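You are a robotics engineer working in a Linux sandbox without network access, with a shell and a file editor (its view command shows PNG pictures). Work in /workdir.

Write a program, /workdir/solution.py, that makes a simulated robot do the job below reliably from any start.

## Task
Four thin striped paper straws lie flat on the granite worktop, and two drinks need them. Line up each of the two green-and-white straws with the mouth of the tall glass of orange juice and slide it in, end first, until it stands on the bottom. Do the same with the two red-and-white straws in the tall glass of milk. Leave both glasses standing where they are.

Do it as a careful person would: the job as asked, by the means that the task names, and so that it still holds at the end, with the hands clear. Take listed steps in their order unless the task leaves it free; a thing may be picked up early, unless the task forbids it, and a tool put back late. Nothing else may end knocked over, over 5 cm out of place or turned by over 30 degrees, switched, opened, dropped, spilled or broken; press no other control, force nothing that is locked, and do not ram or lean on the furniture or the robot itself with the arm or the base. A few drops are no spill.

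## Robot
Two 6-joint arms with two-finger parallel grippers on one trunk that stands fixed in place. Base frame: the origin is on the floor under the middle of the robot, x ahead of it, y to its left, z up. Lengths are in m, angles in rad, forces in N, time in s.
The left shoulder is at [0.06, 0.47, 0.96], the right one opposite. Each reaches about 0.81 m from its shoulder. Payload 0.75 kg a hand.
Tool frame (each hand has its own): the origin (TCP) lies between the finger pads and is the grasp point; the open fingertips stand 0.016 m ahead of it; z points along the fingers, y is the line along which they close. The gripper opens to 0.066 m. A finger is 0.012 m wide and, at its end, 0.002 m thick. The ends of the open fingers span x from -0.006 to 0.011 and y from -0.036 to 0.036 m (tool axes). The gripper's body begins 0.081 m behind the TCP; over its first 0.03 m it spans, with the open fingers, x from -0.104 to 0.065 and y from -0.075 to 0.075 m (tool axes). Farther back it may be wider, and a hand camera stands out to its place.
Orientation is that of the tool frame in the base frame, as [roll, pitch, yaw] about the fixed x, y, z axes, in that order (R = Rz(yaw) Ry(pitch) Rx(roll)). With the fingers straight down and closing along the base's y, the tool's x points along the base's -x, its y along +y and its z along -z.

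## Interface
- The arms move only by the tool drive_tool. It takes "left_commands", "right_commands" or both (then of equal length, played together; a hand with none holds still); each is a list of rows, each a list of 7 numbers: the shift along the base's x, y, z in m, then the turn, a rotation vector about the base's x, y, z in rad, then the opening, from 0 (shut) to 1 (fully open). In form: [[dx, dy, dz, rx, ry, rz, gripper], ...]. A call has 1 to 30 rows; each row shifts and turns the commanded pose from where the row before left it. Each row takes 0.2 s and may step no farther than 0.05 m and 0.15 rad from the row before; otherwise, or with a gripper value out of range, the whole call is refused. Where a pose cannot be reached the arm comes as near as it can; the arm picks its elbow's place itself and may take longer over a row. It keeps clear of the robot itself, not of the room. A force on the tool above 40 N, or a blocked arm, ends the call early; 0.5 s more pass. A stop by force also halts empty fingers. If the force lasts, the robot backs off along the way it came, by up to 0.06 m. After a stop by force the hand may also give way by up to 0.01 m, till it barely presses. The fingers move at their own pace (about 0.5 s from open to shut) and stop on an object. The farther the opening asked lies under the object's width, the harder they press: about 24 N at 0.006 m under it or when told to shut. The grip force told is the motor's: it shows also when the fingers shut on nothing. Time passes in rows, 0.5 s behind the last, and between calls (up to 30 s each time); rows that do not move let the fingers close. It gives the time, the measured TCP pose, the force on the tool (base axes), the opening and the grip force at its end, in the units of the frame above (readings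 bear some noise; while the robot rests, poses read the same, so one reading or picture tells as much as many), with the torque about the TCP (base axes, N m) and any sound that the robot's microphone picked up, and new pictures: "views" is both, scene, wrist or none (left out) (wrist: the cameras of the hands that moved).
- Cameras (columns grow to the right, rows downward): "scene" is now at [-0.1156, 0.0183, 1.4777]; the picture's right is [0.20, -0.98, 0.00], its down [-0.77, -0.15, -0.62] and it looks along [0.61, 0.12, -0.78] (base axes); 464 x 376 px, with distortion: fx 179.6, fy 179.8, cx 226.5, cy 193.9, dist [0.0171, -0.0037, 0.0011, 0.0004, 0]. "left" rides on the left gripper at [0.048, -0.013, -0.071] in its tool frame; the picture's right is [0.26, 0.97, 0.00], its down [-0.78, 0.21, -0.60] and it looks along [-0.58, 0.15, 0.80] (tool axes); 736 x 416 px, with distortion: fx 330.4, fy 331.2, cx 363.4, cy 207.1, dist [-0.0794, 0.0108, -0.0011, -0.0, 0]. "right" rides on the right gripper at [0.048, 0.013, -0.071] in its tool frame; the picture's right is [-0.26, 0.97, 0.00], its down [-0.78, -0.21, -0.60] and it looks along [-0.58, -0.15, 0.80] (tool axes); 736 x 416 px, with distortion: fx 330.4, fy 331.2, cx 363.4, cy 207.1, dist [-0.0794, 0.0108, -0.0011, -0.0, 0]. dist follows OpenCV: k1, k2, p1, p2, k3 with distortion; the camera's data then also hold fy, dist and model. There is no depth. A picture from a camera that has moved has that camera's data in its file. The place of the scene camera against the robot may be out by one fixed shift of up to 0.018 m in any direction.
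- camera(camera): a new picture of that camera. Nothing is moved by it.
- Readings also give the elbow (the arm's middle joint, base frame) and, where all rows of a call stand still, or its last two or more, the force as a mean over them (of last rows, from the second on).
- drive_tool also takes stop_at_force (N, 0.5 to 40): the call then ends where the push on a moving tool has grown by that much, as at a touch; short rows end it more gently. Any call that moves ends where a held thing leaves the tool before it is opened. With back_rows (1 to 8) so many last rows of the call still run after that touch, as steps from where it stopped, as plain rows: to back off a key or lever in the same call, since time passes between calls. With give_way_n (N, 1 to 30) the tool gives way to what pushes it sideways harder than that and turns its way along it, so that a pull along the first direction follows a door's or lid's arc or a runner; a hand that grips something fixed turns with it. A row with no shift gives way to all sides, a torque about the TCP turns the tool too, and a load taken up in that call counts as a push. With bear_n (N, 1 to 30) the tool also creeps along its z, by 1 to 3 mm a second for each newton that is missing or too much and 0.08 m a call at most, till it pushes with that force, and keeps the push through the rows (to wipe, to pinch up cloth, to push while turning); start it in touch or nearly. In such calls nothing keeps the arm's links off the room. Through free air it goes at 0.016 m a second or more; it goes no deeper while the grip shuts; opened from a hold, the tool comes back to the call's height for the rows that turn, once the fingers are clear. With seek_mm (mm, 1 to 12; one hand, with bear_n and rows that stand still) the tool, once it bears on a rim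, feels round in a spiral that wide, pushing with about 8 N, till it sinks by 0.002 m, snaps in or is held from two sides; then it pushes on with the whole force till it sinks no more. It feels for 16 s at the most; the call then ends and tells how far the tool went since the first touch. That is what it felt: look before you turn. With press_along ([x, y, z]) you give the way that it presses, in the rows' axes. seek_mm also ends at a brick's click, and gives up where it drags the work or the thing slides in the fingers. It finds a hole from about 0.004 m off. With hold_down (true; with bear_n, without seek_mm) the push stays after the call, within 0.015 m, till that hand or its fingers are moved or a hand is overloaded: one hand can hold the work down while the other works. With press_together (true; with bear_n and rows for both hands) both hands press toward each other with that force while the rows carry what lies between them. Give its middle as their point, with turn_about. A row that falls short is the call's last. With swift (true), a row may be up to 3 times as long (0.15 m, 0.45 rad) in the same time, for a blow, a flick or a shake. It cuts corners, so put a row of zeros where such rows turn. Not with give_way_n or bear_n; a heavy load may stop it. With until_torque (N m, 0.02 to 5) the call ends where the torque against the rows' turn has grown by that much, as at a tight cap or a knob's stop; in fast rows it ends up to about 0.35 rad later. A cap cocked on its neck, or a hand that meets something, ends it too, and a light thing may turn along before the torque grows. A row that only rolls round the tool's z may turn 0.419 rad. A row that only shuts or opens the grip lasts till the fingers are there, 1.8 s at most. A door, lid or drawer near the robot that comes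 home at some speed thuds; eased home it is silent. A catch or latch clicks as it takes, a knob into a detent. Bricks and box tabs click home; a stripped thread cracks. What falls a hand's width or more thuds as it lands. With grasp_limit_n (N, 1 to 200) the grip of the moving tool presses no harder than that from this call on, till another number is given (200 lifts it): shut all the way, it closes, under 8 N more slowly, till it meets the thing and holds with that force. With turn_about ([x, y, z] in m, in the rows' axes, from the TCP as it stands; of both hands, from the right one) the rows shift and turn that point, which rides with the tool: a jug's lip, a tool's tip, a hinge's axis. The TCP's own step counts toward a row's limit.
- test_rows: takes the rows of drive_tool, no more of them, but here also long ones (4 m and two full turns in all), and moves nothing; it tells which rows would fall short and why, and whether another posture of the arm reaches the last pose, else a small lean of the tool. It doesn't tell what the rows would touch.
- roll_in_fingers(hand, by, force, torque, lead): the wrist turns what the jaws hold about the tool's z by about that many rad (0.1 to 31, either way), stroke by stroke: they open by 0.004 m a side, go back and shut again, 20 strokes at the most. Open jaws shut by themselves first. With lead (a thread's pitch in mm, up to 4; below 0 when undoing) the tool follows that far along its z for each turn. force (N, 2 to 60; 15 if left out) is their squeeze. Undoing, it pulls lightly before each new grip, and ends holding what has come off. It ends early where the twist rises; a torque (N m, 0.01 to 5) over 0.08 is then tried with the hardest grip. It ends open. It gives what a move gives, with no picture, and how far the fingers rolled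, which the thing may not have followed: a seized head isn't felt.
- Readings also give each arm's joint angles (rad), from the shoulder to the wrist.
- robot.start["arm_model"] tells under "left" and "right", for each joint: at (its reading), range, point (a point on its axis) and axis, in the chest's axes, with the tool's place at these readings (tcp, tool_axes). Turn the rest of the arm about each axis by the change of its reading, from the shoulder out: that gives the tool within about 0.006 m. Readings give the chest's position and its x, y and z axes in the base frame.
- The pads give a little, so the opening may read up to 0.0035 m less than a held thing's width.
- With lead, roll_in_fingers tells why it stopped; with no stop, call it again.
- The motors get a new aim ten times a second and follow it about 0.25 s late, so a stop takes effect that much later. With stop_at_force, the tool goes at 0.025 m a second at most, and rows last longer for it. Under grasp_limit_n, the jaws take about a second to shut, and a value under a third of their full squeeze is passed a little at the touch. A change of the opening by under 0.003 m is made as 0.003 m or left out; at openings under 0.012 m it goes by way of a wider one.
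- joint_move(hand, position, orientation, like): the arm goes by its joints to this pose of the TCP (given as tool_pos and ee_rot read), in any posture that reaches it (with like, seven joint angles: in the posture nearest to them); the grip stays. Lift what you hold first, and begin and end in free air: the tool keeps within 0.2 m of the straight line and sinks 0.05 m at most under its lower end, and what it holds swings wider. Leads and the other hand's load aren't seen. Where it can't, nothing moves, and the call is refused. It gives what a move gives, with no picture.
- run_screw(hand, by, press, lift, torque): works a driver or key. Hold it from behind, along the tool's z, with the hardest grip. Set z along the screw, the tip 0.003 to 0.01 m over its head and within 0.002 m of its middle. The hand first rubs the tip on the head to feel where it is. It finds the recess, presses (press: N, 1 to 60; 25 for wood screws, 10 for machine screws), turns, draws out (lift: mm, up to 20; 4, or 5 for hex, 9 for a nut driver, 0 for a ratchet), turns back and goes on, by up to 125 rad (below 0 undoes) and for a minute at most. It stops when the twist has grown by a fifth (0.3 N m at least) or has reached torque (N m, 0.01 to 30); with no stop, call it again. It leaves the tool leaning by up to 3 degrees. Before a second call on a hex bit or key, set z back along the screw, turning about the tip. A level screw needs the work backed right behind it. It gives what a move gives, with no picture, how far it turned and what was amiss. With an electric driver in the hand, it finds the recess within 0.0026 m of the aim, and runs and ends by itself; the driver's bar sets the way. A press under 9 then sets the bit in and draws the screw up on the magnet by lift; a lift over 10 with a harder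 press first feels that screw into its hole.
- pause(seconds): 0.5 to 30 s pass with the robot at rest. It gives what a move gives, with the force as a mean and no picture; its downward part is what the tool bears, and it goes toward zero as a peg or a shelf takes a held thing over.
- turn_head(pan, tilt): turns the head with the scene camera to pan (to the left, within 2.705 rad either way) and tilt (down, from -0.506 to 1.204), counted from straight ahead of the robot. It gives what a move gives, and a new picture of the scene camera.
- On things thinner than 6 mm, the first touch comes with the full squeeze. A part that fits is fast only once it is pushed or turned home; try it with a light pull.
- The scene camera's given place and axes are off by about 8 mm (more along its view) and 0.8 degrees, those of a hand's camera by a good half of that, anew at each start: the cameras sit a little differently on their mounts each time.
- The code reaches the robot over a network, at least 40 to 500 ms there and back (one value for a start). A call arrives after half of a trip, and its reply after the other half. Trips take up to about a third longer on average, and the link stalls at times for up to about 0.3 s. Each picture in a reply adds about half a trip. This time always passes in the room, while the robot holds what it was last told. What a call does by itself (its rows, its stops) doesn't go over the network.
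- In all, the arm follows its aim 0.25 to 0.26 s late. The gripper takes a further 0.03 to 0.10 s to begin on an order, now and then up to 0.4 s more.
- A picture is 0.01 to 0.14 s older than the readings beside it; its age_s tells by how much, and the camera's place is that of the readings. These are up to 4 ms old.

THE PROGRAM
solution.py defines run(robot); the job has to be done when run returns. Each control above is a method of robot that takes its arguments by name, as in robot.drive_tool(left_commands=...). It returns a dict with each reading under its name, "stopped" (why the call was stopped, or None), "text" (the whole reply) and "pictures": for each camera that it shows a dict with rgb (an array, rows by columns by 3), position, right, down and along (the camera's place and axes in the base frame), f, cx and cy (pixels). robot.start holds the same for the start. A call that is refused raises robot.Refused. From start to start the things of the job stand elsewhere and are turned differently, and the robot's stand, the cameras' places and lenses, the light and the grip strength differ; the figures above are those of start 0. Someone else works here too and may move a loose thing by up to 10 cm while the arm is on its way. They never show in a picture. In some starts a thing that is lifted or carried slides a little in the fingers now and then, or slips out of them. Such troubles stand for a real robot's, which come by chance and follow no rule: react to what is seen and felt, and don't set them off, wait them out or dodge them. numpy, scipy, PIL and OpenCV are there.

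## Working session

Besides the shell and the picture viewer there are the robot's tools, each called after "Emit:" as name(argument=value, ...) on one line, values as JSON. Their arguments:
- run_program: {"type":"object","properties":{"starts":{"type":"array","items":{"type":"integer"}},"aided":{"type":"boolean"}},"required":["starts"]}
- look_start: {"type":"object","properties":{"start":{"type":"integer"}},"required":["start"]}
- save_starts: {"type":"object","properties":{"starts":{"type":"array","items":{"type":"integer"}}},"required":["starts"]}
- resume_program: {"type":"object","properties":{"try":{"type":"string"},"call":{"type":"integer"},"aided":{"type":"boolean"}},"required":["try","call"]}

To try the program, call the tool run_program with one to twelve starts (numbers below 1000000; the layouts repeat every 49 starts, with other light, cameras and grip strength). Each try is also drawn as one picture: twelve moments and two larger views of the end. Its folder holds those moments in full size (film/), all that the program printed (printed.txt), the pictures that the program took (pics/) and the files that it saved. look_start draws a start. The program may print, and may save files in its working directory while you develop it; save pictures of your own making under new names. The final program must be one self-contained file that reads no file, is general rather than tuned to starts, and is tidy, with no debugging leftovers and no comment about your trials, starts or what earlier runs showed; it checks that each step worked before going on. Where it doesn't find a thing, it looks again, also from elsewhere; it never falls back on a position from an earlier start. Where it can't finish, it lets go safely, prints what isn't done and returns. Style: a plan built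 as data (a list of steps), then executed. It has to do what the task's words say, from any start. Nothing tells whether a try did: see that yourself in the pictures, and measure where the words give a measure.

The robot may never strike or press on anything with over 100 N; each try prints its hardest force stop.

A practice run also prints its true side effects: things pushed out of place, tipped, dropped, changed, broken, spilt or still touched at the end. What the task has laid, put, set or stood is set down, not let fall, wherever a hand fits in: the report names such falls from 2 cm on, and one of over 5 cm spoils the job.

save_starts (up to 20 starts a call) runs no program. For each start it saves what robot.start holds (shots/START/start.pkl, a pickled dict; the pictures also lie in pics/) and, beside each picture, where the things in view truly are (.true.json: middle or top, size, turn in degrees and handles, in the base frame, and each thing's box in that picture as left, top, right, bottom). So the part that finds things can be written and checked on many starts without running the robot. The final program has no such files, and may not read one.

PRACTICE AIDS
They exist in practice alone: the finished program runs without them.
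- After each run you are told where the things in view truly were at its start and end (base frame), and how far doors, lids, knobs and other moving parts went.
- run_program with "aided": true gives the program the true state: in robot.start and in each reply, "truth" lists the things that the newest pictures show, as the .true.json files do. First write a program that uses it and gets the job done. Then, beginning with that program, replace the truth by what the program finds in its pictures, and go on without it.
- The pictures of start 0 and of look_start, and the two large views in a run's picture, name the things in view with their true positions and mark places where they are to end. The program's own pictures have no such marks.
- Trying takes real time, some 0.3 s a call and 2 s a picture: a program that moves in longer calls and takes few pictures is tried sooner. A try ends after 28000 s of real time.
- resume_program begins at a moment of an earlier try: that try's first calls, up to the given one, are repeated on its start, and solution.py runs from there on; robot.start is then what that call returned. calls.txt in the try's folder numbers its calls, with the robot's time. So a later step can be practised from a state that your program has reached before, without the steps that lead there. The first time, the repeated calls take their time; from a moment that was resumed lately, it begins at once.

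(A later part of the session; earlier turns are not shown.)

Emit:
run_program(starts=[155,168,169,174,178,204,218,223], aided=true)

```text
start 155: the program ran to its end; ended at 465 s after 342 calls; force stops 0; side effects: none; picture: runs/045_start155/film.png
truly, at the start (base frame, m): paper straw middle [0.508, 0.178, 0.903], turned -98.0 degrees; glass top [0.619, 0.117, 0.914], turned -104.0 degrees; paper straw middle [0.402, 0.104, 0.903], turned -122.0 degrees; paper straw middle [0.537, -0.185, 0.903], turned 67.0 degrees; glass top [0.513, -0.029, 0.914], turned 175.0 degrees; paper straw middle [0.633, -0.127, 0.903], turned -76.0 degrees; tall glass middle [0.513, -0.029, 0.975], turned 175.0 degrees; top island storage unit drawer middle [0.502, -0.12, 0.78], slid to 0.0 (shut 0.0, open 0.475); dial middle [0.61, -0.33, 0.948], turned to 0.0 degrees (shut 0.0, open 355.0); top island utensil unit drawer middle [0.502, 0.98, 0.78], slid to 0.0 (shut 0.0, open 0.475); kitchen timer middle [0.61, -0.33, 0.917], turned -80.0 degrees
truly, at the end (base frame, m): paper straw middle [0.608, 0.107, 1.01], turned 72.0 degrees; glass top [0.619, 0.117, 0.914], turned -104.0 degrees; paper straw middle [0.636, 0.116, 1.011], turned 2.0 degrees; paper straw middle [0.521, -0.014, 1.011], turned -120.0 degrees; glass top [0.513, -0.029, 0.914], turned 175.0 degrees; paper straw middle [0.522, -0.035, 1.008], turned -29.0 degrees
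truly, parts that move: top island storage unit drawer slides from 0 (shut) to 475 (open) mm: 0 at the start, 0 to 0 on the way, 0 at the end; dial turns from 0 (shut) to 355 (open) degrees: 0 at the start, 0 to 0 on the way, 0 at the end; top island utensil unit drawer slides from 0 (shut) to 475 (open) mm: 0 at the start, 0 to 0 on the way, 0 at the end; kitchen scale tare button slides from 0 (shut) to 2 (open) mm: -0 at the start, -0 to -0 on the way, -0 at the end; second island storage unit drawer slides from 0 (shut) to 475 (open) mm: 0 at the start, 0 to 0 on the way, 0 at the end; peeler swivel turns from -30 (shut) to 30 (open) degrees: 18.7 at the start, 18.7 to 18.7 on the way, 18.7 at the end
stand red straw 2 in the milk: the straw is not seen in the fingers

start 168: the program ran to its end; ended at 581 s after 367 calls; force stops 0; side effects: none; picture: runs/045_start168/film.png
truly, at the start (base frame, m): paper straw middle [0.514, 0.031, 0.903], turned 4.0 degrees; paper straw middle [0.325, 0.118, 0.903], turned 76.0 degrees; paper straw middle [0.347, -0.122, 0.903], turned 88.0 degrees; glass top [0.434, -0.08, 0.914], turned -132.0 degrees; paper straw middle [0.583, -0.308, 0.903], turned -170.0 degrees; tall glass middle [0.434, -0.08, 0.975], turned -132.0 degrees; dial middle [0.61, -0.43, 0.948], turned to 0.0 degrees (shut 0.0, open 355.0); kitchen timer middle [0.61, -0.43, 0.917], turned -80.0 degrees; top island storage unit drawer middle [0.502, -0.22, 0.78], slid to 0.0 (shut 0.0, open 0.475); tall glass middle [0.636, -0.097, 0.975], turned -30.0 degrees; mango middle [0.679, 0.902, 0.926], turned -21.0 degrees; carrot middle [0.769, 0.616, 0.914], turned 164.0 degrees; carrot end middle [0.757, 0.578, 0.91], turned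 -93.0 degrees; kitchen scale tare button middle [0.73, -0.429, 0.919], slid to -0.0 (shut 0.0, open 0.002)
truly, at the end (base frame, m): paper straw middle [0.624, -0.092, 1.009], turned -42.0 degrees; glass top [0.636, -0.097, 0.914], turned -30.0 degrees; paper straw middle [0.649, -0.087, 1.011], turned -151.0 degrees; paper straw middle [0.426, -0.092, 1.009], turned 93.0 degrees; glass top [0.434, -0.08, 0.914], turned -132.0 degrees; paper straw middle [0.449, -0.076, 1.011], turned 9.0 degrees
truly, parts that move: dial turns from 0 (shut) to 355 (open) degrees: 0 at the start, 0 to 0 on the way, 0 at the end; top island storage unit drawer slides from 0 (shut) to 475 (open) mm: 0 at the start, 0 to 0 on the way, 0 at the end; kitchen scale tare button slides from 0 (shut) to 2 (open) mm: -0 at the start, -0 to -0 on the way, -0 at the end; second island storage unit drawer slides from 0 (shut) to 475 (open) mm: 0 at the start, 0 to 0 on the way, 0 at the end; right island crockery cupboard door turns from 0 (shut) to 108 (open) degrees: 0 at the start, 0 to 0 on the way, 0 at the end; peeler swivel turns from -30 (shut) to 30 (open) degrees: 18.7 at the start, 18.7 to 18.7 on the way, 18.7 at the end

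start 169: the program ran to its end; ended at 554 s after 343 calls; force stops 0; side effects: none; picture: runs/045_start169/film.png
truly, at the start (base frame, m): paper straw middle [0.48, 0.318, 0.903], turned -97.0 degrees; glass top [0.62, 0.219, 0.914], turned 106.0 degrees; paper straw middle [0.406, 0.313, 0.903], turned -94.0 degrees; paper straw middle [0.401, 0.006, 0.903], turned -69.0 degrees; glass top [0.586, 0.051, 0.914], turned -117.0 degrees; paper straw middle [0.614, -0.157, 0.903], turned 133.0 degrees; tall glass middle [0.586, 0.051, 0.975], turned -117.0 degrees; tall glass middle [0.62, 0.219, 0.975], turned 106.0 degrees; top island storage unit drawer middle [0.502, -0.07, 0.78], slid to 0.0 (shut 0.0, open 0.475); dial middle [0.61, -0.28, 0.948], turned to 0.0 degrees (shut 0.0, open 355.0); kitchen timer middle [0.61, -0.28, 0.917], turned -80.0 degrees
truly, at the end (base frame, m): paper straw middle [0.635, 0.214, 1.01], turned -8.0 degrees; glass top [0.62, 0.219, 0.914], turned 106.0 degrees; paper straw middle [0.605, 0.213, 1.01], turned -125.0 degrees; paper straw middle [0.603, 0.049, 1.011], turned 171.0 degrees; glass top [0.586, 0.051, 0.914], turned -117.0 degrees; paper straw middle [0.578, 0.064, 1.01], turned 86.0 degrees
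truly, parts that move: top island storage unit drawer slides from 0 (shut) to 475 (open) mm: 0 at the start, 0 to 0 on the way, 0 at the end; dial turns from 0 (shut) to 355 (open) degrees: 0 at the start, 0 to 0 on the way, 0 at the end; kitchen scale tare button slides from 0 (shut) to 2 (open) mm: -0 at the start, -0 to -0 on the way, -0 at the end; peeler swivel turns from -30 (shut) to 30 (open) degrees: 18.7 at the start, 18.7 to 18.7 on the way, 18.7 at the end; second island storage unit drawer slides from 0 (shut) to 475 (open) mm: 0 at the start, 0 to 0 on the way, 0 at the end; third island storage unit drawer slides from 0 (shut) to 475 (open) mm: 0 at the start, 0 to 0 on the way, 0 at the end

start 174: the program ran to its end; ended at 991 s after 737 calls; force stops 0; side effects: none; picture: runs/045_start174/film.png
truly, at the start (base frame, m): paper straw middle [0.532, 0.154, 0.903], turned -176.0 degrees; glass top [0.469, 0.094, 0.914], turned -169.0 degrees; paper straw middle [0.323, 0.222, 0.903], turned 111.0 degrees; paper straw middle [0.293, -0.123, 0.903], turned 102.0 degrees; glass top [0.512, 0.003, 0.914], turned -170.0 degrees; paper straw middle [0.432, -0.281, 0.903], turned 94.0 degrees; tall glass middle [0.469, 0.094, 0.975], turned -169.0 degrees; tall glass middle [0.512, 0.003, 0.975], turned -170.0 degrees; top island storage unit drawer middle [0.502, -0.12, 0.78], slid to 0.0 (shut 0.0, open 0.475); dial middle [0.61, -0.33, 0.948], turned to 0.0 degrees (shut 0.0, open 355.0)
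truly, at the end (base frame, m): paper straw middle [0.453, 0.094, 1.01], turned 36.0 degrees; glass top [0.469, 0.094, 0.914], turned -169.0 degrees; paper straw middle [0.483, 0.086, 1.01], turned -19.0 degrees; paper straw middle [0.496, 0.006, 1.01], turned -46.0 degrees; glass top [0.512, 0.003, 0.914], turned -169.0 degrees; paper straw middle [0.527, 0.01, 1.011], turned 22.0 degrees
truly, parts that move: top island storage unit drawer slides from 0 (shut) to 475 (open) mm: 0 at the start, 0 to 0 on the way, 0 at the end; dial turns from 0 (shut) to 355 (open) degrees: 0 at the start, 0 to 0 on the way, 0 at the end; kitchen scale tare button slides from 0 (shut) to 2 (open) mm: -0 at the start, -0 to -0 on the way, -0 at the end; right island crockery cupboard door turns from 0 (shut) to 108 (open) degrees: 0 at the start, 0 to 0 on the way, 0 at the end; peeler swivel turns from -30 (shut) to 30 (open) degrees: 18.7 at the start, 18.7 to 18.7 on the way, 18.7 at the end; second island storage unit drawer slides from 0 (shut) to 475 (open) mm: 0 at the start, 0 to 0 on the way, 0 at the end; third island storage unit drawer slides from 0 (shut) to 475 (open) mm: 0 at the start, 0 to 0 on the way, 0 at the end
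stand green straw 2 in the juice: the fingers missed the straw
stand green straw 2 in the juice: the fingers missed the straw
stand green straw 2 in the juice: the fingers missed the straw
stand green straw 2 in the juice: the straw is not where it was

start 178: the program ran to its end; ended at 415 s after 302 calls; force stops 0; side effects: none; picture: runs/045_start178/film.png
truly, at the start (base frame, m): paper straw middle [0.511, 0.231, 0.903], turned 114.0 degrees; glass top [0.675, 0.147, 0.914], turned 27.0 degrees; paper straw middle [0.515, 0.057, 0.903], turned 39.0 degrees; paper straw middle [0.46, -0.119, 0.903], turned -38.0 degrees; glass top [0.658, -0.026, 0.914], turned -91.0 degrees; paper straw middle [0.596, -0.235, 0.903], turned 11.0 degrees; tall glass middle [0.658, -0.026, 0.975], turned -91.0 degrees
truly, at the end (base frame, m): paper straw middle [0.688, 0.137, 1.01], turned 147.0 degrees; glass top [0.675, 0.147, 0.914], turned 27.0 degrees; paper straw middle [0.662, 0.153, 1.01], turned 8.0 degrees; paper straw middle [0.672, -0.016, 1.011], turned -162.0 degrees; glass top [0.658, -0.026, 0.914], turned -91.0 degrees; paper straw middle [0.641, -0.031, 1.011], turned -4.0 degrees
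truly, parts that move: dial turns from 0 (shut) to 355 (open) degrees: 0 at the start, 0 to 0 on the way, 0 at the end; top island storage unit drawer slides from 0 (shut) to 475 (open) mm: 0 at the start, 0 to 0 on the way, 0 at the end; second island storage unit drawer slides from 0 (shut) to 475 (open) mm: 0 at the start, 0 to 0 on the way, 0 at the end; peeler swivel turns from -30 (shut) to 30 (open) degrees: 18.7 at the start, 18.7 to 18.7 on the way, 18.7 at the end; kitchen scale tare button slides from 0 (shut) to 2 (open) mm: -0 at the start, -0 to -0 on the way, -0 at the end; third island storage unit drawer slides from 0 (shut) to 475 (open) mm: 0 at the start, 0 to 0 on the way, 0 at the end

start 204: the program ran to its end; ended at 489 s after 341 calls; force stops 0; side effects: none; picture: runs/045_start204/film.png
truly, at the start (base frame, m): paper straw middle [0.508, 0.178, 0.903], turned -98.0 degrees; glass top [0.619, 0.117, 0.914], turned -104.0 degrees; paper straw middle [0.402, 0.104, 0.903], turned -122.0 degrees; paper straw middle [0.537, -0.185, 0.903], turned 66.0 degrees; glass top [0.513, -0.029, 0.914], turned 175.0 degrees; paper straw middle [0.633, -0.127, 0.903], turned -76.0 degrees; tall glass middle [0.513, -0.029, 0.975], turned 175.0 degrees; tall glass middle [0.619, 0.117, 0.975], turned -104.0 degrees; top island storage unit drawer middle [0.502, -0.12, 0.78], slid to 0.0 (shut 0.0, open 0.475); dial middle [0.61, -0.33, 0.948], turned to 0.0 degrees (shut 0.0, open 355.0); kitchen timer middle [0.61, -0.33, 0.917], turned -80.0 degrees
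truly, at the end (base frame, m): paper straw middle [0.605, 0.127, 1.01], turned 3.0 degrees; glass top [0.619, 0.117, 0.914], turned -104.0 degrees; paper straw middle [0.628, 0.103, 1.011], turned -52.0 degrees; paper straw middle [0.521, -0.015, 1.011], turned -120.0 degrees; glass top [0.513, -0.029, 0.914], turned 175.0 degrees; paper straw middle [0.499, -0.038, 1.01], turned 176.0 degrees
truly, parts that move: top island storage unit drawer slides from 0 (shut) to 475 (open) mm: 0 at the start, 0 to 0 on the way, 0 at the end; dial turns from 0 (shut) to 355 (open) degrees: 0 at the start, 0 to 0 on the way, 0 at the end; kitchen scale tare button slides from 0 (shut) to 2 (open) mm: -0 at the start, -0 to -0 on the way, -0 at the end; second island storage unit drawer slides from 0 (shut) to 475 (open) mm: 0 at the start, 0 to 0 on the way, 0 at the end; peeler swivel turns from -30 (shut) to 30 (open) degrees: 18.7 at the start, 18.7 to 18.7 on the way, 18.7 at the end; third island storage unit drawer slides from 0 (shut) to 475 (open) mm: 0 at the start, 0 to 0 on the way, 0 at the end

start 218: the program ran to its end; ended at 416 s after 322 calls; force stops 0; side effects: none; picture: runs/045_start218/film.png
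truly, at the start (base frame, m): paper straw middle [0.48, 0.318, 0.903], turned -97.0 degrees; glass top [0.62, 0.219, 0.914], turned 106.0 degrees; paper straw middle [0.406, 0.313, 0.903], turned -94.0 degrees; paper straw middle [0.401, 0.006, 0.903], turned -69.0 degrees; glass top [0.586, 0.051, 0.914], turned -117.0 degrees; paper straw middle [0.614, -0.157, 0.903], turned 133.0 degrees; tall glass middle [0.62, 0.219, 0.975], turned 106.0 degrees; tall glass middle [0.586, 0.051, 0.975], turned -117.0 degrees; dial middle [0.61, -0.28, 0.948], turned to 0.0 degrees (shut 0.0, open 355.0); kitchen timer middle [0.61, -0.28, 0.917], turned -80.0 degrees; vegetable peeler middle [0.757, 0.21, 0.943], turned -150.0 degrees
truly, at the end (base frame, m): paper straw middle [0.604, 0.215, 1.01], turned 154.0 degrees; glass top [0.62, 0.219, 0.914], turned 106.0 degrees; paper straw middle [0.636, 0.222, 1.011], turned 19.0 degrees; paper straw middle [0.602, 0.047, 1.01], turned 167.0 degrees; glass top [0.586, 0.051, 0.914], turned -117.0 degrees; paper straw middle [0.573, 0.046, 1.008], turned -114.0 degrees
truly, parts that move: dial turns from 0 (shut) to 355 (open) degrees: 0 at the start, 0 to 0 on the way, 0 at the end; top island storage unit drawer slides from 0 (shut) to 475 (open) mm: 0 at the start, 0 to 0 on the way, 0 at the end; kitchen scale tare button slides from 0 (shut) to 2 (open) mm: -0 at the start, -0 to -0 on the way, -0 at the end; peeler swivel turns from -30 (shut) to 30 (open) degrees: 18.7 at the start, 18.7 to 18.7 on the way, 18.7 at the end; second island storage unit drawer slides from 0 (shut) to 475 (open) mm: 0 at the start, 0 to 0 on the way, 0 at the end

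start 223: the program ran to its end; ended at 465 s after 352 calls; force stops 0; side effects: none; picture: runs/045_start223/film.png
truly, at the start (base frame, m): paper straw middle [0.532, 0.154, 0.903], turned -176.0 degrees; glass top [0.469, 0.094, 0.914], turned -169.0 degrees; paper straw middle [0.323, 0.222, 0.903], turned 111.0 degrees; paper straw middle [0.293, -0.123, 0.903], turned 102.0 degrees; glass top [0.512, 0.003, 0.914], turned -170.0 degrees; paper straw middle [0.432, -0.281, 0.903], turned 94.0 degrees; tall glass middle [0.512, 0.003, 0.975], turned -170.0 degrees; tall glass middle [0.469, 0.094, 0.975], turned -169.0 degrees; top island storage unit drawer middle [0.502, -0.12, 0.78], slid to 0.0 (shut 0.0, open 0.475); top island utensil unit drawer middle [0.503, 0.98, 0.78], slid to 0.0 (shut 0.0, open 0.475); dial middle [0.61, -0.33, 0.948], turned to 0.0 degrees (shut 0.0, open 355.0)
truly, at the end (base frame, m): paper straw middle [0.459, 0.086, 1.009], turned 61.0 degrees; glass top [0.469, 0.094, 0.914], turned -169.0 degrees; paper straw middle [0.484, 0.087, 1.011], turned -17.0 degrees; paper straw middle [0.523, 0.016, 1.011], turned -133.0 degrees; glass top [0.512, 0.003, 0.914], turned -170.0 degrees; paper straw middle [0.499, -0.01, 1.011], turned -176.0 degrees
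truly, parts that move: top island storage unit drawer slides from 0 (shut) to 475 (open) mm: 0 at the start, 0 to 0 on the way, 0 at the end; top island utensil unit drawer slides from 0 (shut) to 475 (open) mm: 0 at the start, 0 to 0 on the way, 0 at the end; dial turns from 0 (shut) to 355 (open) degrees: 0 at the start, 0 to 0 on the way, 0 at the end; kitchen scale tare button slides from 0 (shut) to 2 (open) mm: -0 at the start, -0 to -0 on the way, -0 at the end; right island crockery cupboard door turns from 0 (shut) to 108 (open) degrees: 0 at the start, 0 to 0 on the way, 0 at the end; second island storage unit drawer slides from 0 (shut) to 475 (open) mm: 0 at the start, 0 to 0 on the way, 0 at the end
```

```bash
cd /workdir; for s in 155 168 169 174 178 204 218 223; do echo == $s; grep -n "DRAG\|   grasp\|PRINT\|REPLY\|PINCH" runs/045_start$s/dev.txt | cut -c1-170; done
```

```text
== 155
44:  72.9    grasp ('left', np.float64(0.0), array([0.3606, 0.0406, 0.916 ]), array([ 0., -0., -1.]), [[0.022, -0.0, 0.013], [-0.175, -0.0, 0.013]])
45:  72.9 PINCH ['green']
155: 142.9    grasp ('left', np.float64(0.4), array([0.5159, 0.2558, 0.916 ]), array([-0.,  0., -1.]), [[0.022, 0.0, 0.013], [-0.175, 0.0, 0.013]])
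156: 142.9 PINCH ['green']
284: 219.1    grasp ('right', np.float64(0.0), array([ 0.5092, -0.2509,  0.916 ]), array([ 0., -0., -1.]), [[0.022, 0.0, 0.013], [-0.175, 0.0, 0.013]])
285: 219.1 PINCH ['red']
457: 319.7    grasp ('right', np.float64(14.97), array([ 0.6487, -0.2021,  0.9152]), array([ 0.314 ,  0.2602, -0.9131]), [[0.0217, -0.0, 0.0095], [-0.1723, -0.0, 0.0437]]
458: 319.7 DRAG ['red']
515: 352.2    grasp ('right', np.float64(11.85), array([ 0.6231, -0.2059,  0.9151]), array([ 0.3625,  0.0944, -0.9272]), [[0.022, 0.0, 0.013], [-0.175, -0.0, 0.013]])
516: 352.2 PINCH ['red']
655: 422.4 PRINT stand red straw 2 in the milk: the straw is not seen in the fingers
== 168
44:  79.1    grasp ('right', np.float64(0.25), array([0.3078, 0.0415, 0.9161]), array([ 0.0419,  0.1685, -0.9848]), [[0.0217, -0.0, 0.0095], [-0.1723, -0.0, 0.0437]])
45:  79.1 PINCH ['green']
191: 205.7    grasp ('left', np.float64(4.64), array([0.4407, 0.0318, 0.9157]), array([ 0.1904, -0.2426, -0.9513]), [[0.0217, 0.0, 0.0095], [-0.1723, 0.0, 0.0437]])
192: 205.7 DRAG ['green']
245: 245.6    grasp ('left', np.float64(0.0), array([0.4323, 0.0782, 0.916 ]), array([ 0., -0., -1.]), [[0.022, 0.0, 0.013], [-0.175, 0.0, 0.013]])
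246: 245.6 PINCH ['green']
388: 362.7    grasp ('right', np.float64(0.28), array([ 0.5153, -0.3161,  0.9155]), array([-0.1708, -0.0315, -0.9848]), [[0.0217, 0.0, 0.0165], [-0.1723, 0.0, -0.0177]])
389: 362.7 PINCH ['red']
528: 450.6    grasp ('right', np.float64(0.55), array([ 0.3463, -0.1963,  0.9159]), array([ 0.1391, -0.0051, -0.9903]), [[0.022, -0.0, 0.013], [-0.175, -0.0, 0.013]])
529: 450.6 PINCH ['red']
== 169
44:  84.8    grasp ('left', np.float64(0.0), array([0.4718, 0.2385, 0.916 ]), array([ 0., -0., -1.]), [[0.022, -0.0, 0.013], [-0.175, -0.0, 0.013]])
45:  84.8 PINCH ['green']
181: 198.8    grasp ('left', np.float64(0.0), array([0.4024, 0.2344, 0.916 ]), array([ 0., -0., -1.]), [[0.022, 0.0, 0.013], [-0.175, 0.0, 0.013]])
182: 198.8 PINCH ['green']
313: 291.0    grasp ('left', np.float64(0.0), array([0.3753, 0.0771, 0.916 ]), array([-0., -0., -1.]), [[0.022, 0.0, 0.013], [-0.175, 0.0, 0.013]])
314: 291.0 PINCH ['red']
479: 413.4    grasp ('right', np.float64(11.54), array([ 0.5594, -0.1047,  0.9151]), array([ 0.2767,  0.2525, -0.9272]), [[0.022, -0.0, 0.013], [-0.175, -0.0, 0.013]])
480: 413.4 DRAG ['red']
539: 454.7    grasp ('right', np.float64(3.66), array([ 0.5403, -0.1153,  0.9156]), array([ 0.19  ,  0.1757, -0.9659]), [[0.022, 0.0, 0.013], [-0.175, 0.0, 0.013]])
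540: 454.7 PINCH ['red']
== 174
44:  75.5    grasp ('left', np.float64(0.0), array([0.3011, 0.2918, 0.916 ]), array([-0., -0., -1.]), [[0.022, 0.0, 0.013], [-0.175, 0.0, 0.013]])
45:  75.5 PINCH ['green']
168: 153.1    grasp ('left', np.float64(7.79), array([0.615 , 0.1637, 0.9141]), array([ 0.3582, -0.2186, -0.9077]), [[0.0208, -0.0, 0.0198], [-0.1643, -0.0, -0.0475]])
169: 153.1 DRAG ['green']
214: 186.2    grasp ('left', np.float64(1.61), array([0.6089, 0.2084, 0.9153]), array([ 0.1834, -0.1237, -0.9752]), [[0.0217, -0.0, 0.0165], [-0.1723, -0.0, -0.0177]])
215: 186.2 PINCH ['green']
361: 330.8 PRINT stand green straw 2 in the juice: the fingers missed the straw
371: 341.2    grasp ('left', np.float64(4.62), array([0.6089, 0.2084, 0.9153]), array([ 0.1834, -0.1237, -0.9752]), [[0.0217, -0.0, 0.0165], [-0.1723, -0.0, -0.0177]])
372: 341.2 PINCH ['green']
536: 513.6 PRINT stand green straw 2 in the juice: the fingers missed the straw
546: 523.8    grasp ('left', np.float64(7.62), array([0.6089, 0.2084, 0.9153]), array([ 0.1834, -0.1237, -0.9752]), [[0.0217, -0.0, 0.0165], [-0.1723, -0.0, -0.0177]])
547: 523.8 PINCH ['green']
711: 700.1 PRINT stand green straw 2 in the juice: the fingers missed the straw
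721: 710.5    grasp ('left', np.float64(7.39), array([0.4628, 0.1987, 0.9141]), array([-0.3228, -0.2681, -0.9077]), [[0.0208, 0.0, 0.0198], [-0.1643, 0.0, -0.0475]])
722: 710.5 PINCH ['green']
729: 715.7 PRINT stand green straw 2 in the juice: the straw is not where it was
736: 719.6    grasp ('left', np.float64(0.93), array([0.5855, 0.2135, 0.9155]), array([ 0.1722,  0.0222, -0.9848]), [[0.0286, 0.0, 0.0177], [-0.1654, 0.0, -0.0165]])
737: 719.6 PINCH ['green']
875: 814.5    grasp ('right', np.float64(0.0), array([ 0.4353, -0.2018,  0.916 ]), array([-0., -0., -1.]), [[0.022, -0.0, 0.013], [-0.175, -0.0, 0.013]])
876: 814.5 PINCH ['red']
1015: 895.4    grasp ('right', np.float64(0.0), array([ 0.317 , -0.1995,  0.916 ]), array([ 0.,  0., -1.]), [[0.022, -0.0, 0.013], [-0.175, -0.0, 0.013]])
1016: 895.4 PINCH ['red']
== 178
44:  71.9    grasp ('left', np.float64(0.25), array([0.5406, 0.1647, 0.9155]), array([ 0.0701, -0.1589, -0.9848]), [[0.0217, -0.0, 0.0165], [-0.1723, -0.0, -0.0177]])
45:  71.9 PINCH ['green']
164: 144.2    grasp ('left', np.float64(6.35), array([0.4489, 0.0116, 0.9155]), array([ 0.419 ,  0.0246, -0.9077]), [[0.0208, 0.0, 0.0062], [-0.1643, 0.0, 0.0735]])
165: 144.2 PINCH ['green']
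305: 237.0    grasp ('right', np.float64(0.0), array([ 0.4008, -0.0686,  0.916 ]), array([-0., -0., -1.]), [[0.022, 0.0, 0.013], [-0.175, 0.0, 0.013]])
306: 237.0 PINCH ['red']
445: 316.1    grasp ('right', np.float64(0.0), array([ 0.5183, -0.2443,  0.916 ]), array([ 0., -0., -1.]), [[0.022, -0.0, 0.013], [-0.175, -0.0, 0.013]])
446: 316.1 PINCH ['red']
== 204
44:  76.0    grasp ('left', np.float64(0.0), array([0.3595, 0.0395, 0.916 ]), array([ 0., -0., -1.]), [[0.022, 0.0, 0.013], [-0.175, 0.0, 0.013]])
45:  76.0 PINCH ['green']
156: 149.6    grasp ('left', np.float64(0.4), array([0.5157, 0.2554, 0.916 ]), array([-0.,  0., -1.]), [[0.022, -0.0, 0.013], [-0.175, -0.0, 0.013]])
157: 149.6 PINCH ['green']
292: 235.3    grasp ('right', np.float64(0.0), array([ 0.5073, -0.255 ,  0.916 ]), array([ 0., -0., -1.]), [[0.022, 0.0, 0.013], [-0.175, 0.0, 0.013]])
293: 235.3 PINCH ['red']
448: 328.0    grasp ('right', np.float64(14.79), array([ 0.6479, -0.2027,  0.9152]), array([ 0.3139,  0.2602, -0.9131]), [[0.0217, -0.0, 0.0095], [-0.1723, -0.0, 0.0437]]
449: 328.0 DRAG ['red']
504: 361.5    grasp ('right', np.float64(4.36), array([ 0.6002, -0.2137,  0.9156]), array([ 0.2549,  0.0449, -0.9659]), [[0.022, -0.0, 0.013], [-0.175, -0.0, 0.013]])
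505: 361.5 DRAG ['red']
564: 397.6    grasp ('right', np.float64(0.89), array([ 0.5838, -0.2179,  0.9159]), array([ 0.1373,  0.0228, -0.9903]), [[0.022, -0.0, 0.013], [-0.175, -0.0, 0.013]])
565: 397.6 PINCH ['red']
== 218
44:  69.9    grasp ('left', np.float64(0.0), array([0.4024, 0.2296, 0.916 ]), array([ 0., -0., -1.]), [[0.022, -0.0, 0.013], [-0.175, -0.0, 0.013]])
45:  69.9 PINCH ['green']
162: 140.4    grasp ('left', np.float64(0.0), array([0.4721, 0.2375, 0.916 ]), array([ 0., -0., -1.]), [[0.022, 0.0, 0.013], [-0.175, 0.0, 0.013]])
163: 140.4 PINCH ['green']
308: 227.3    grasp ('left', np.float64(0.0), array([0.3746, 0.075 , 0.916 ]), array([-0., -0., -1.]), [[0.022, 0.0, 0.013], [-0.175, 0.0, 0.013]])
309: 227.3 PINCH ['red']
459: 307.5    grasp ('right', np.float64(5.51), array([ 0.5569, -0.1021,  0.9155]), array([ 0.4099, -0.09  , -0.9077]), [[0.0208, 0.0, 0.0062], [-0.1643, 0.0, 0.0735]])
460: 307.5 DRAG ['red']
515: 338.0    grasp ('right', np.float64(2.17), array([ 0.5351, -0.1161,  0.9158]), array([ 0.3277, -0.1634, -0.9305]), [[0.0208, -0.0, 0.0062], [-0.1643, -0.0, 0.0735]])
516: 338.0 PINCH ['red']
== 223
44:  72.0    grasp ('left', np.float64(0.0), array([0.3006, 0.2924, 0.916 ]), array([-0., -0., -1.]), [[0.022, -0.0, 0.013], [-0.175, -0.0, 0.013]])
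45:  72.0 PINCH ['green']
169: 141.6    grasp ('left', np.float64(12.52), array([0.6158, 0.1657, 0.9145]), array([ 0.199 , -0.3559, -0.9131]), [[0.0217, 0.0, 0.0165], [-0.1723, 0.0, -0.0177]])
170: 141.6 DRAG ['green']
221: 178.4    grasp ('left', np.float64(1.24), array([0.6042, 0.2069, 0.9153]), array([ 0.1924, -0.1092, -0.9752]), [[0.0217, 0.0, 0.0165], [-0.1723, 0.0, -0.0177]])
222: 178.4 PINCH ['green']
384: 300.7    grasp ('right', np.float64(0.0), array([ 0.3165, -0.1985,  0.916 ]), array([ 0.,  0., -1.]), [[0.022, -0.0, 0.013], [-0.175, -0.0, 0.013]])
385: 300.7 PINCH ['red']
523: 368.6    grasp ('right', np.float64(0.0), array([ 0.435 , -0.2049,  0.916 ]), array([-0., -0., -1.]), [[0.022, -0.0, 0.013], [-0.175, -0.0, 0.013]])
524: 368.6 PINCH ['red']
```

```bash
cd /workdir; sed -n 214,300p runs/045_start174/dev.txt | cut -c1-190
```

```text
 186.2    grasp ('left', np.float64(1.61), array([0.6089, 0.2084, 0.9153]), array([ 0.1834, -0.1237, -0.9752]), [[0.0217, -0.0, 0.0165], [-0.1723, -0.0, -0.0177]])
 186.2 PINCH ['green']
 194.8    #118 l p [0.6069 0.2208 0.966 ] lag [-1.4  4.  -8.7] [ 6 10  7 -2 10 -6] F -6 op 36.0/36.0/0.0  q [-0.41  0.86  0.54 -0.04  1.55  2.63]
 195.9    #119 l p [0.6089 0.2155 0.9688] lag [ -0.4   2.5 -32.7] [ 3 50  6  1 10  0] F -5 op 36.0/36.0/0.0  q [-0.42  0.86  0.53 -0.04  1.54  2.64]
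 195.9         miss [ 0.6 -1.3 -5.9] [ 0.3  0.3 -0.4]
 195.9    #120 PIC left ties 8 off [0.3 0.1 0.3] [0.01 0.02 0.03]
 195.9         TRUE {'name': 'paper straw', 'centre': [0.483, 0.086, 1.011], 'size': [0.197, 0.006, 0.006], 'yaw': -19.0, 'tilt': 78, 'foot_top_z': [0.914, 1.107]}
 195.9    sight [[-0.6, -1.0, 0.0], [-0.6, -1.5, 0.0]] shift [-0.6 -1.5  0. ]
 197.2    #121 l p [0.6104 0.21   0.9419] lag [  0.6   2.6 -30.8] [  4  58 -15   1  15   7] F 4 op 36.0/36.0/0.0  q [-0.43  0.84  0.66 -0.04  1.41  2.64]
 197.2         miss [ 2.4 -0.5  1.8] [-0.  -0.4 -0.4]
 198.1    #122 l p [0.6077 0.2105 0.9397] lag [  0.3   2.7 -31.1] [ 4 44 14  0 -9  5] F 2 op 36.0/36.0/0.1  q [-0.43  0.82  0.71 -0.04  1.38  2.63]
 198.1         miss [-0.2  0.  -0.4] [-0.3 -0.4  0.2]
 198.1    #123 PIC left ties 0 off [ 0. -0.  0.] [ 0. -0. -0.]
 198.1         TRUE {'name': 'paper straw', 'centre': [0.483, 0.086, 1.011], 'size': [0.197, 0.006, 0.006], 'yaw': -19.0, 'tilt': 78, 'foot_top_z': [0.914, 1.107]}
 198.1    sight [[1.4, 0.3, 0.0], [1.5, 0.1, 0.0]] shift [1.5 0.2 0. ]
 199.7    #124 l p [0.6079 0.2079 0.9282] lag [-1.6  3.2 -8.5] [ 4  3 20 -3 -5  2] F -5 op 26.0/25.9/0.1  q [-0.43  0.84  0.7  -0.04  1.38  2.63]
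 199.7         miss [-1.9  0.4  0.8] [-0.   0.3  0.1]
 199.7 FEEL_DOWN []
 200.5    #125 l p [0.6102 0.205  0.924 ] lag [-1.3  2.3 -9.2] [ 4 16 -2 -5 11  2] F -5 op 26.0/25.9/0.0  q [-0.43  0.87  0.67 -0.04  1.39  2.63]
 200.5         miss [ 0.3 -0.9 -0.7] [ 0.   0.3 -0. ]
 201.3    #126 l p [0.6105 0.2048 0.9175] lag [ -0.6   1.2 -12.2] [  2  26 -12  -1  12   0] F 11 op 26.0/26.2/0.3  q [-0.43  0.86  0.7  -0.03  1.36  2.63]
 201.3         miss [ 0.7 -1.1 -3. ] [ 0.2  0.  -0. ]
 202.2    #127 l p [0.6103 0.205  0.9176] lag [-0.1  0.2 -8.6] [-1 17 -5  4  3 -4] F 12 op 26.0/25.9/0.1  q [-0.44  0.84  0.74 -0.03  1.33  2.63]
 202.2         miss [ 0.7 -0.9  3.6] [-0.1 -0.7  0.1]
 203.2    #128 l p [0.6101 0.2052 0.9178] lag [ 0.5 -0.6  0.4] [-3 -3  5  9 -8 -6] F 0 op 26.0/25.5/0.1  q [-0.43  0.84  0.74 -0.03  1.33  2.63]
 203.2         miss [ 0.5 -0.8  3.8] [-0.1 -0.7 -0. ]
 204.1    #129 l p [0.6093 0.2052 0.9204] lag [-1.8  1.7 -9.3] [ 2  8 13 -3 -2  0] F -5 op 26.0/25.9/0.0  q [-0.43  0.84  0.72 -0.04  1.35  2.63]
 204.1   touch at 0.0022517051230074303
 204.9    #130 l p [0.6091 0.2047 0.9203] lag [-2.   1.2 -9.4] [ 1  8 13 -1 -2  0] F 1 op 13.0/12.9/0.0  q [-0.44  0.84  0.72 -0.03  1.35  2.63]
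 204.9 FEEL_DOWN []
 205.7    #131 l p [0.6088 0.2049 0.9173] lag [-3.   0.3 -8.6] [-3  5 16  4 -2 -3] F -5 op 13.0/12.9/0.1  q [-0.44  0.85  0.72 -0.03  1.35  2.63]
 205.7         miss [-1.  -0.9  0.5] [ 0.3 -0.1 -0. ]
 206.8    #132 l p [0.6089 0.205  0.9167] lag [-2.1 -1.4 -2.1] [-6  2  2  8  4 -6] F 15 op 13.0/13.3/0.0  q [-0.44  0.85  0.73 -0.03  1.34  2.63]
 206.8         miss [-0.9 -0.8  2.9] [ 0.1 -0.1 -0. ]
 207.7    #133 l p [0.6091 0.2051 0.9168] lag [-2.9 -2.3  1.5] [-6 -2 -3  3 12 -5] F 8 op 13.0/13.3/0.7  q [-0.43  0.85  0.73 -0.04  1.34  2.63]
 207.7         miss [-0.8 -0.9  3.6] [-0.3  0.1 -0.1]
 208.5    #134 l p [0.6094 0.206  0.917 ] lag [-2.4  1.3 -8.9] [ 0  9  9 -1  3  2] F -4 op 13.0/12.9/0.0  q [-0.43  0.85  0.72 -0.04  1.35  2.63]
 208.5   touch at 0.0013392970140638782
 208.5 CLOSE_ON_STRAW []
 209.6    #135 l p [0.6104 0.2058 0.9166] lag [-1.4  1.1 -9.3] [ 0 14  1  1  5  2] F -4 op 6.6/5.9/0.1  q [-0.43  0.86  0.71 -0.03  1.35  2.63]
 211.4    #136 l p [0.6108 0.2042 0.9167] lag [-1.1 -0.5 -9.2] [-1 14  2 -1 -1  2] F 7 op 10.5/10.5/0.1  q [-0.43  0.86  0.71 -0.04  1.35  2.63]
 212.3    #137 l p [0.6108 0.2042 0.9167] lag [ -1.1  -0.5 -10.7] [-1 14  8 -1 -6  2] F 8 op 10.5/10.9/0.1  q [-0.43  0.86  0.71 -0.04  1.35  2.63]
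 213.3    #138 l p [0.6099 0.2039 0.9165] lag [ -2.   -0.8 -10.9] [-1 15  6 -4 -1  3] F 2 op 6.6/7.3/0.1  q [-0.43  0.86  0.71 -0.04  1.35  2.63]
 214.6    #139 l p [0.6097 0.2026 0.9168] lag [ -2.2  -2.1 -10.7] [-3 12 11 -5 -8  2] F 7 op 11.0/11.2/0.1  q [-0.44  0.86  0.71 -0.04  1.35  2.63]
 215.4    #140 l p [0.6096 0.2028 0.9169] lag [ -2.3  -1.9 -12.1] [ -3  12  16  -6 -12   5] F -4 op 11.0/11.2/0.0  q [-0.44  0.86  0.71 -0.04  1.35  2.63]
 216.7    #141 l p [0.6094 0.2046 0.9173] lag [ -2.4  -0.  -11.6] [-1 12 14 -1 -4  1] F 2 op 7.2/7.0/0.0  q [-0.43  0.86  0.71 -0.04  1.36  2.63]
 217.7    #142 l p [0.6092 0.2048 0.9175] lag [ -2.6   0.2 -11.4] [-1 12 12 -2 -1  1] F -4 op 11.5/10.9/0.0  q [-0.43  0.86  0.71 -0.04  1.36  2.63]
 218.7    #143 l p [0.6097 0.2047 0.9196] lag [-2.1  0.1 -9.3] [-1 13  3 -1  5  1] F -5 op 6.6/5.9/0.0  q [-0.43  0.86  0.7  -0.04  1.37  2.63]
 221.0    #144 l p [0.6102 0.2046 0.9194] lag [-1.6 -0.1 -9.5] [-1 13  5 -1  0  1] F 4 op 10.5/10.9/0.0  q [-0.43  0.86  0.7  -0.04  1.36  2.63]
 221.9    #145 l p [0.6105 0.2045 0.9173] lag [-1.4 -0.2 -9.6] [-1 15  1 -1  2  1] F 6 op 10.5/10.9/0.1  q [-0.43  0.86  0.71 -0.04  1.36  2.63]
 221.9         miss [ 0.3 -0.1 -0.1] [ 0. -0.  0.]
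 222.7    #146 l p [0.6103 0.2045 0.9161] lag [ -1.7  -0.2 -10.8] [-1 13  9 -1 -4  1] F 6 op 6.6/5.9/0.1  q [-0.43  0.86  0.71 -0.04  1.35  2.63]
 224.0    #147 l p [0.6104 0.2029 0.9169] lag [ -1.6  -1.8 -10.1] [-2 12  9 -4 -8  1] F 6 op 11.0/10.9/0.1  q [-0.44  0.86  0.71 -0.04  1.35  2.63]
 224.8    #148 l p [0.6104 0.2029 0.9169] lag [ -1.6  -1.8 -11.6] [ -2  12  14  -5 -13   3] F 7 op 11.0/10.9/0.0  q [-0.44  0.86  0.71 -0.04  1.35  2.63]
 226.1    #149 l p [0.6095 0.204  0.9184] lag [ -2.5  -0.6 -10. ] [-3 12  7  0  0  0] F -4 op 6.6/5.9/0.0  q [-0.44  0.86  0.71 -0.04  1.36  2.63]
 227.8    #150 l p [0.6097 0.2041 0.9177] lag [ -2.3  -0.5 -10.7] [-2 13  8 -1 -1  0] F 4 op 11.5/11.2/0.1  q [-0.44  0.86  0.71 -0.04  1.36  2.63]
 228.7    #151 l p [0.6098 0.2042 0.9167] lag [-1.7 -0.8 -8.7] [-2 13  2 -1  2  0] F 8 op 11.5/11.2/0.2  q [-0.43  0.86  0.71 -0.04  1.35  2.63]
 228.7         miss [ 0.1 -0.   1. ] [-0.1 -0.  -0. ]
 230.0    #152 l p [0.6099 0.2037 0.9162] lag [-1.6 -1.3 -9.2] [-3 13  4  0 -2 -1] F 11 op 7.2/6.3/0.1  q [-0.44  0.86  0.71 -0.04  1.35  2.63]
 231.5    #153 l p [0.6099 0.202  0.9167] lag [-1.6 -3.  -8.8] [-5 12  5 -3 -7 -1] F 7 op 10.5/10.1/0.2  q [-0.44  0.86  0.71 -0.04  1.35  2.63]
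 232.5    #154 l p [0.6082 0.204  0.9173] lag [-3.3 -0.9 -9.6] [-3 10 10 -2  2  3] F -2 op 10.5/10.1/0.0  q [-0.44  0.85  0.71 -0.04  1.36  2.63]
 234.0    #155 l p [0.6084 0.2044 0.9172] lag [-3.  -0.5 -9.7] [-3 13  4  0  6 -2] F -4 op 6.9/6.6/0.1  q [-0.44  0.86  0.71 -0.04  1.36  2.63]
 235.4    #156 l p [0.6087 0.2045 0.9166] lag [ -2.7  -0.4 -10.3] [-2 11 11  0 -1 -3] F 7 op 11.0/10.9/0.1  q [-0.44  0.86  0.71 -0.04  1.36  2.63]
 236.7    #157 l p [0.609  0.2043 0.9168] lag [ -2.4  -0.6 -10.1] [-4 10 11  4 -3 -2] F 2 op 6.6/6.6/0.1  q [-0.44  0.86  0.72 -0.03  1.35  2.63]
 238.4    #158 l p [0.609  0.2043 0.9167] lag [ -2.4  -0.6 -10.2] [-4 10 12  4 -4 -2] F 7 op 11.5/11.5/0.2  q [-0.44  0.86  0.72 -0.03  1.35  2.63]
 239.2    #159 l p [0.6092 0.2044 0.9163] lag [ -2.2  -0.5 -10.6] [-4 10 13  4 -6 -2] F 7 op 5.8/5.6/0.9  q [-0.44  0.85  0.72 -0.03  1.35  2.63]
 240.7    #160 l p [0.6094 0.2028 0.9165] lag [ -2.1  -2.1 -10.4] [ -5  10  14   1 -11  -3] F 7 op 10.5/10.1/0.1  q [-0.44  0.85  0.72 -0.03  1.35  2.63]
 241.5    #161 l p [0.608  0.2048 0.9166] lag [ -3.4  -0.1 -11.8] [-2  9 18  0 -4  1] F -5 op 10.5/10.5/0.1  q [-0.44  0.85  0.72 -0.04  1.36  2.63]
 242.8    #162 l p [0.6092 0.2044 0.9196] lag [-2.3 -0.5 -8.8] [-1 12  5 -4  3  3] F -1 op 7.3/7.3/0.0  q [-0.43  0.86  0.7  -0.04  1.37  2.63]
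 244.1    #163 l p [0.6094 0.2044 0.9189] lag [-2.1 -0.5 -9.5] [-1  9 12 -4 -5  4] F 5 op 11.0/11.2/0.1  q [-0.43  0.85  0.71 -0.04  1.36  2.63]
 245.1    #164 l p [0.6085 0.2053 0.9168] lag [-1.7 -0.1 -7.2] [-1 11  1  0  5  2] F -3 op 11.0/11.2/0.0  q [-0.43  0.86  0.71 -0.04  1.36  2.63]
 245.1         miss [-0.9  1.  -0.2] [0.4 0.3 0.1]
 246.2    #165 l p [0.6093 0.2052 0.9163] lag [-0.9 -0.2 -7.7] [-1 10  5  0 -3  3] F 6 op 7.2/6.6/0.1  q [-0.43  0.86  0.72 -0.04  1.35  2.63]
 247.7    #166 l p [0.6094 0.2032 0.9168] lag [-0.9 -2.2 -7.2] [-3  9  5 -3 -8  4] F 6 op 11.5/11.2/0.1  q [-0.44  0.85  0.72 -0.04  1.35  2.63]
 248.5    #167 l p [0.6094 0.2033 0.9168] lag [-0.9 -2.1 -8.7] [ -3   9  11  -2 -13   2] F 8 op 11.5/11.2/0.0  q [-0.44  0.85  0.72 -0.04  1.35  2.63]
 249.9    #168 l p [0.6086 0.2042 0.9166] lag [-1.6 -1.2 -8.9] [-4  9 10  2 -7 -2] F 3 op 7.2/7.3/0.0  q [-0.44  0.85  0.72 -0.03  1.35  2.63]
 251.6    #169 l p [0.6086 0.2028 0.9164] lag [-1.7 -2.6 -9.1] [ -5   8  14   0 -13  -3] F 7 op 10.5/10.1/0.0  q [-0.44  0.85  0.72 -0.04  1.35  2.63]
 252.5    #170 l p [0.6082 0.2038 0.9166] lag [ -2.1  -1.6 -10.4] [-3 11 13 -3 -8  1] F -3 op 10.5/10.1/0.0  q [-0.44  0.86  0.71 -0.04  1.36  2.63]
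 253.8    #171 l p [0.608  0.2052 0.9167] lag [ -2.2  -0.2 -10.3] [-2  9 14  2 -6  1] F -3 op 6.9/7.3/0.0  q [-0.44  0.85  0.72 -0.03  1.36  2.63]
 255.6    #172 l p [0.6082 0.2035 0.9165] lag [ -2.1  -1.9 -10.5] [ -4  10  14  -1 -11   2] F 5 op 11.0/10.9/0.0  q [-0.44  0.86  0.72 -0.04  1.36  2.63]
 256.6    #173 l p [0.6078 0.2039 0.9166] lag [ -2.5  -1.5 -11.9] [ -4  10  19   0 -12   1] F -3 op 11.0/10.9/0.0  q [-0.44  0.86  0.72 -0.04  1.36  2.63]
 257.6    #174 l p [0.6077 0.2051 0.9198] lag [-2.5 -0.3 -8.7] [-1 13  2 -2  6  4] F -6 op 6.6/6.3/0.0  q [-0.43  0.86  0.7  -0.04  1.38  2.63]
 259.5    #175 l p [0.6081 0.205  0.9194] lag [-2.1 -0.4 -9.1] [-2 12  5 -2  2  2] F 5 op 11.5/11.2/0.0  q [-0.43  0.86  0.7  -0.04  1.37  2.63]
 260.4    #176 l p [0.6083 0.2049 0.9183] lag [-2.  -0.5 -8.2] [-2 12  3 -1  3  1] F -1 op 11.5/11.2/0.0  q [-0.43  0.86  0.71 -0.04  1.37  2.63]
 260.4         miss [ 0.2 -0.1  0.9] [ 0.  -0.1  0. ]
 261.4    #177 l p [0.6087 0.205  0.917 ] lag [-1.6 -0.4 -9.5] [-1 14  4 -1  0  2] F 5 op 7.2/6.6/0.0  q [-0.43  0.86  0.71 -0.04  1.36  2.63]
 262.7    #178 l p [0.6086 0.2038 0.9168] lag [-1.8 -1.6 -9.7] [-3 13  6 -3 -4  1] F 4 op 10.5/10.1/0.0  q [-0.44  0.86  0.71 -0.04  1.36  2.63]
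```

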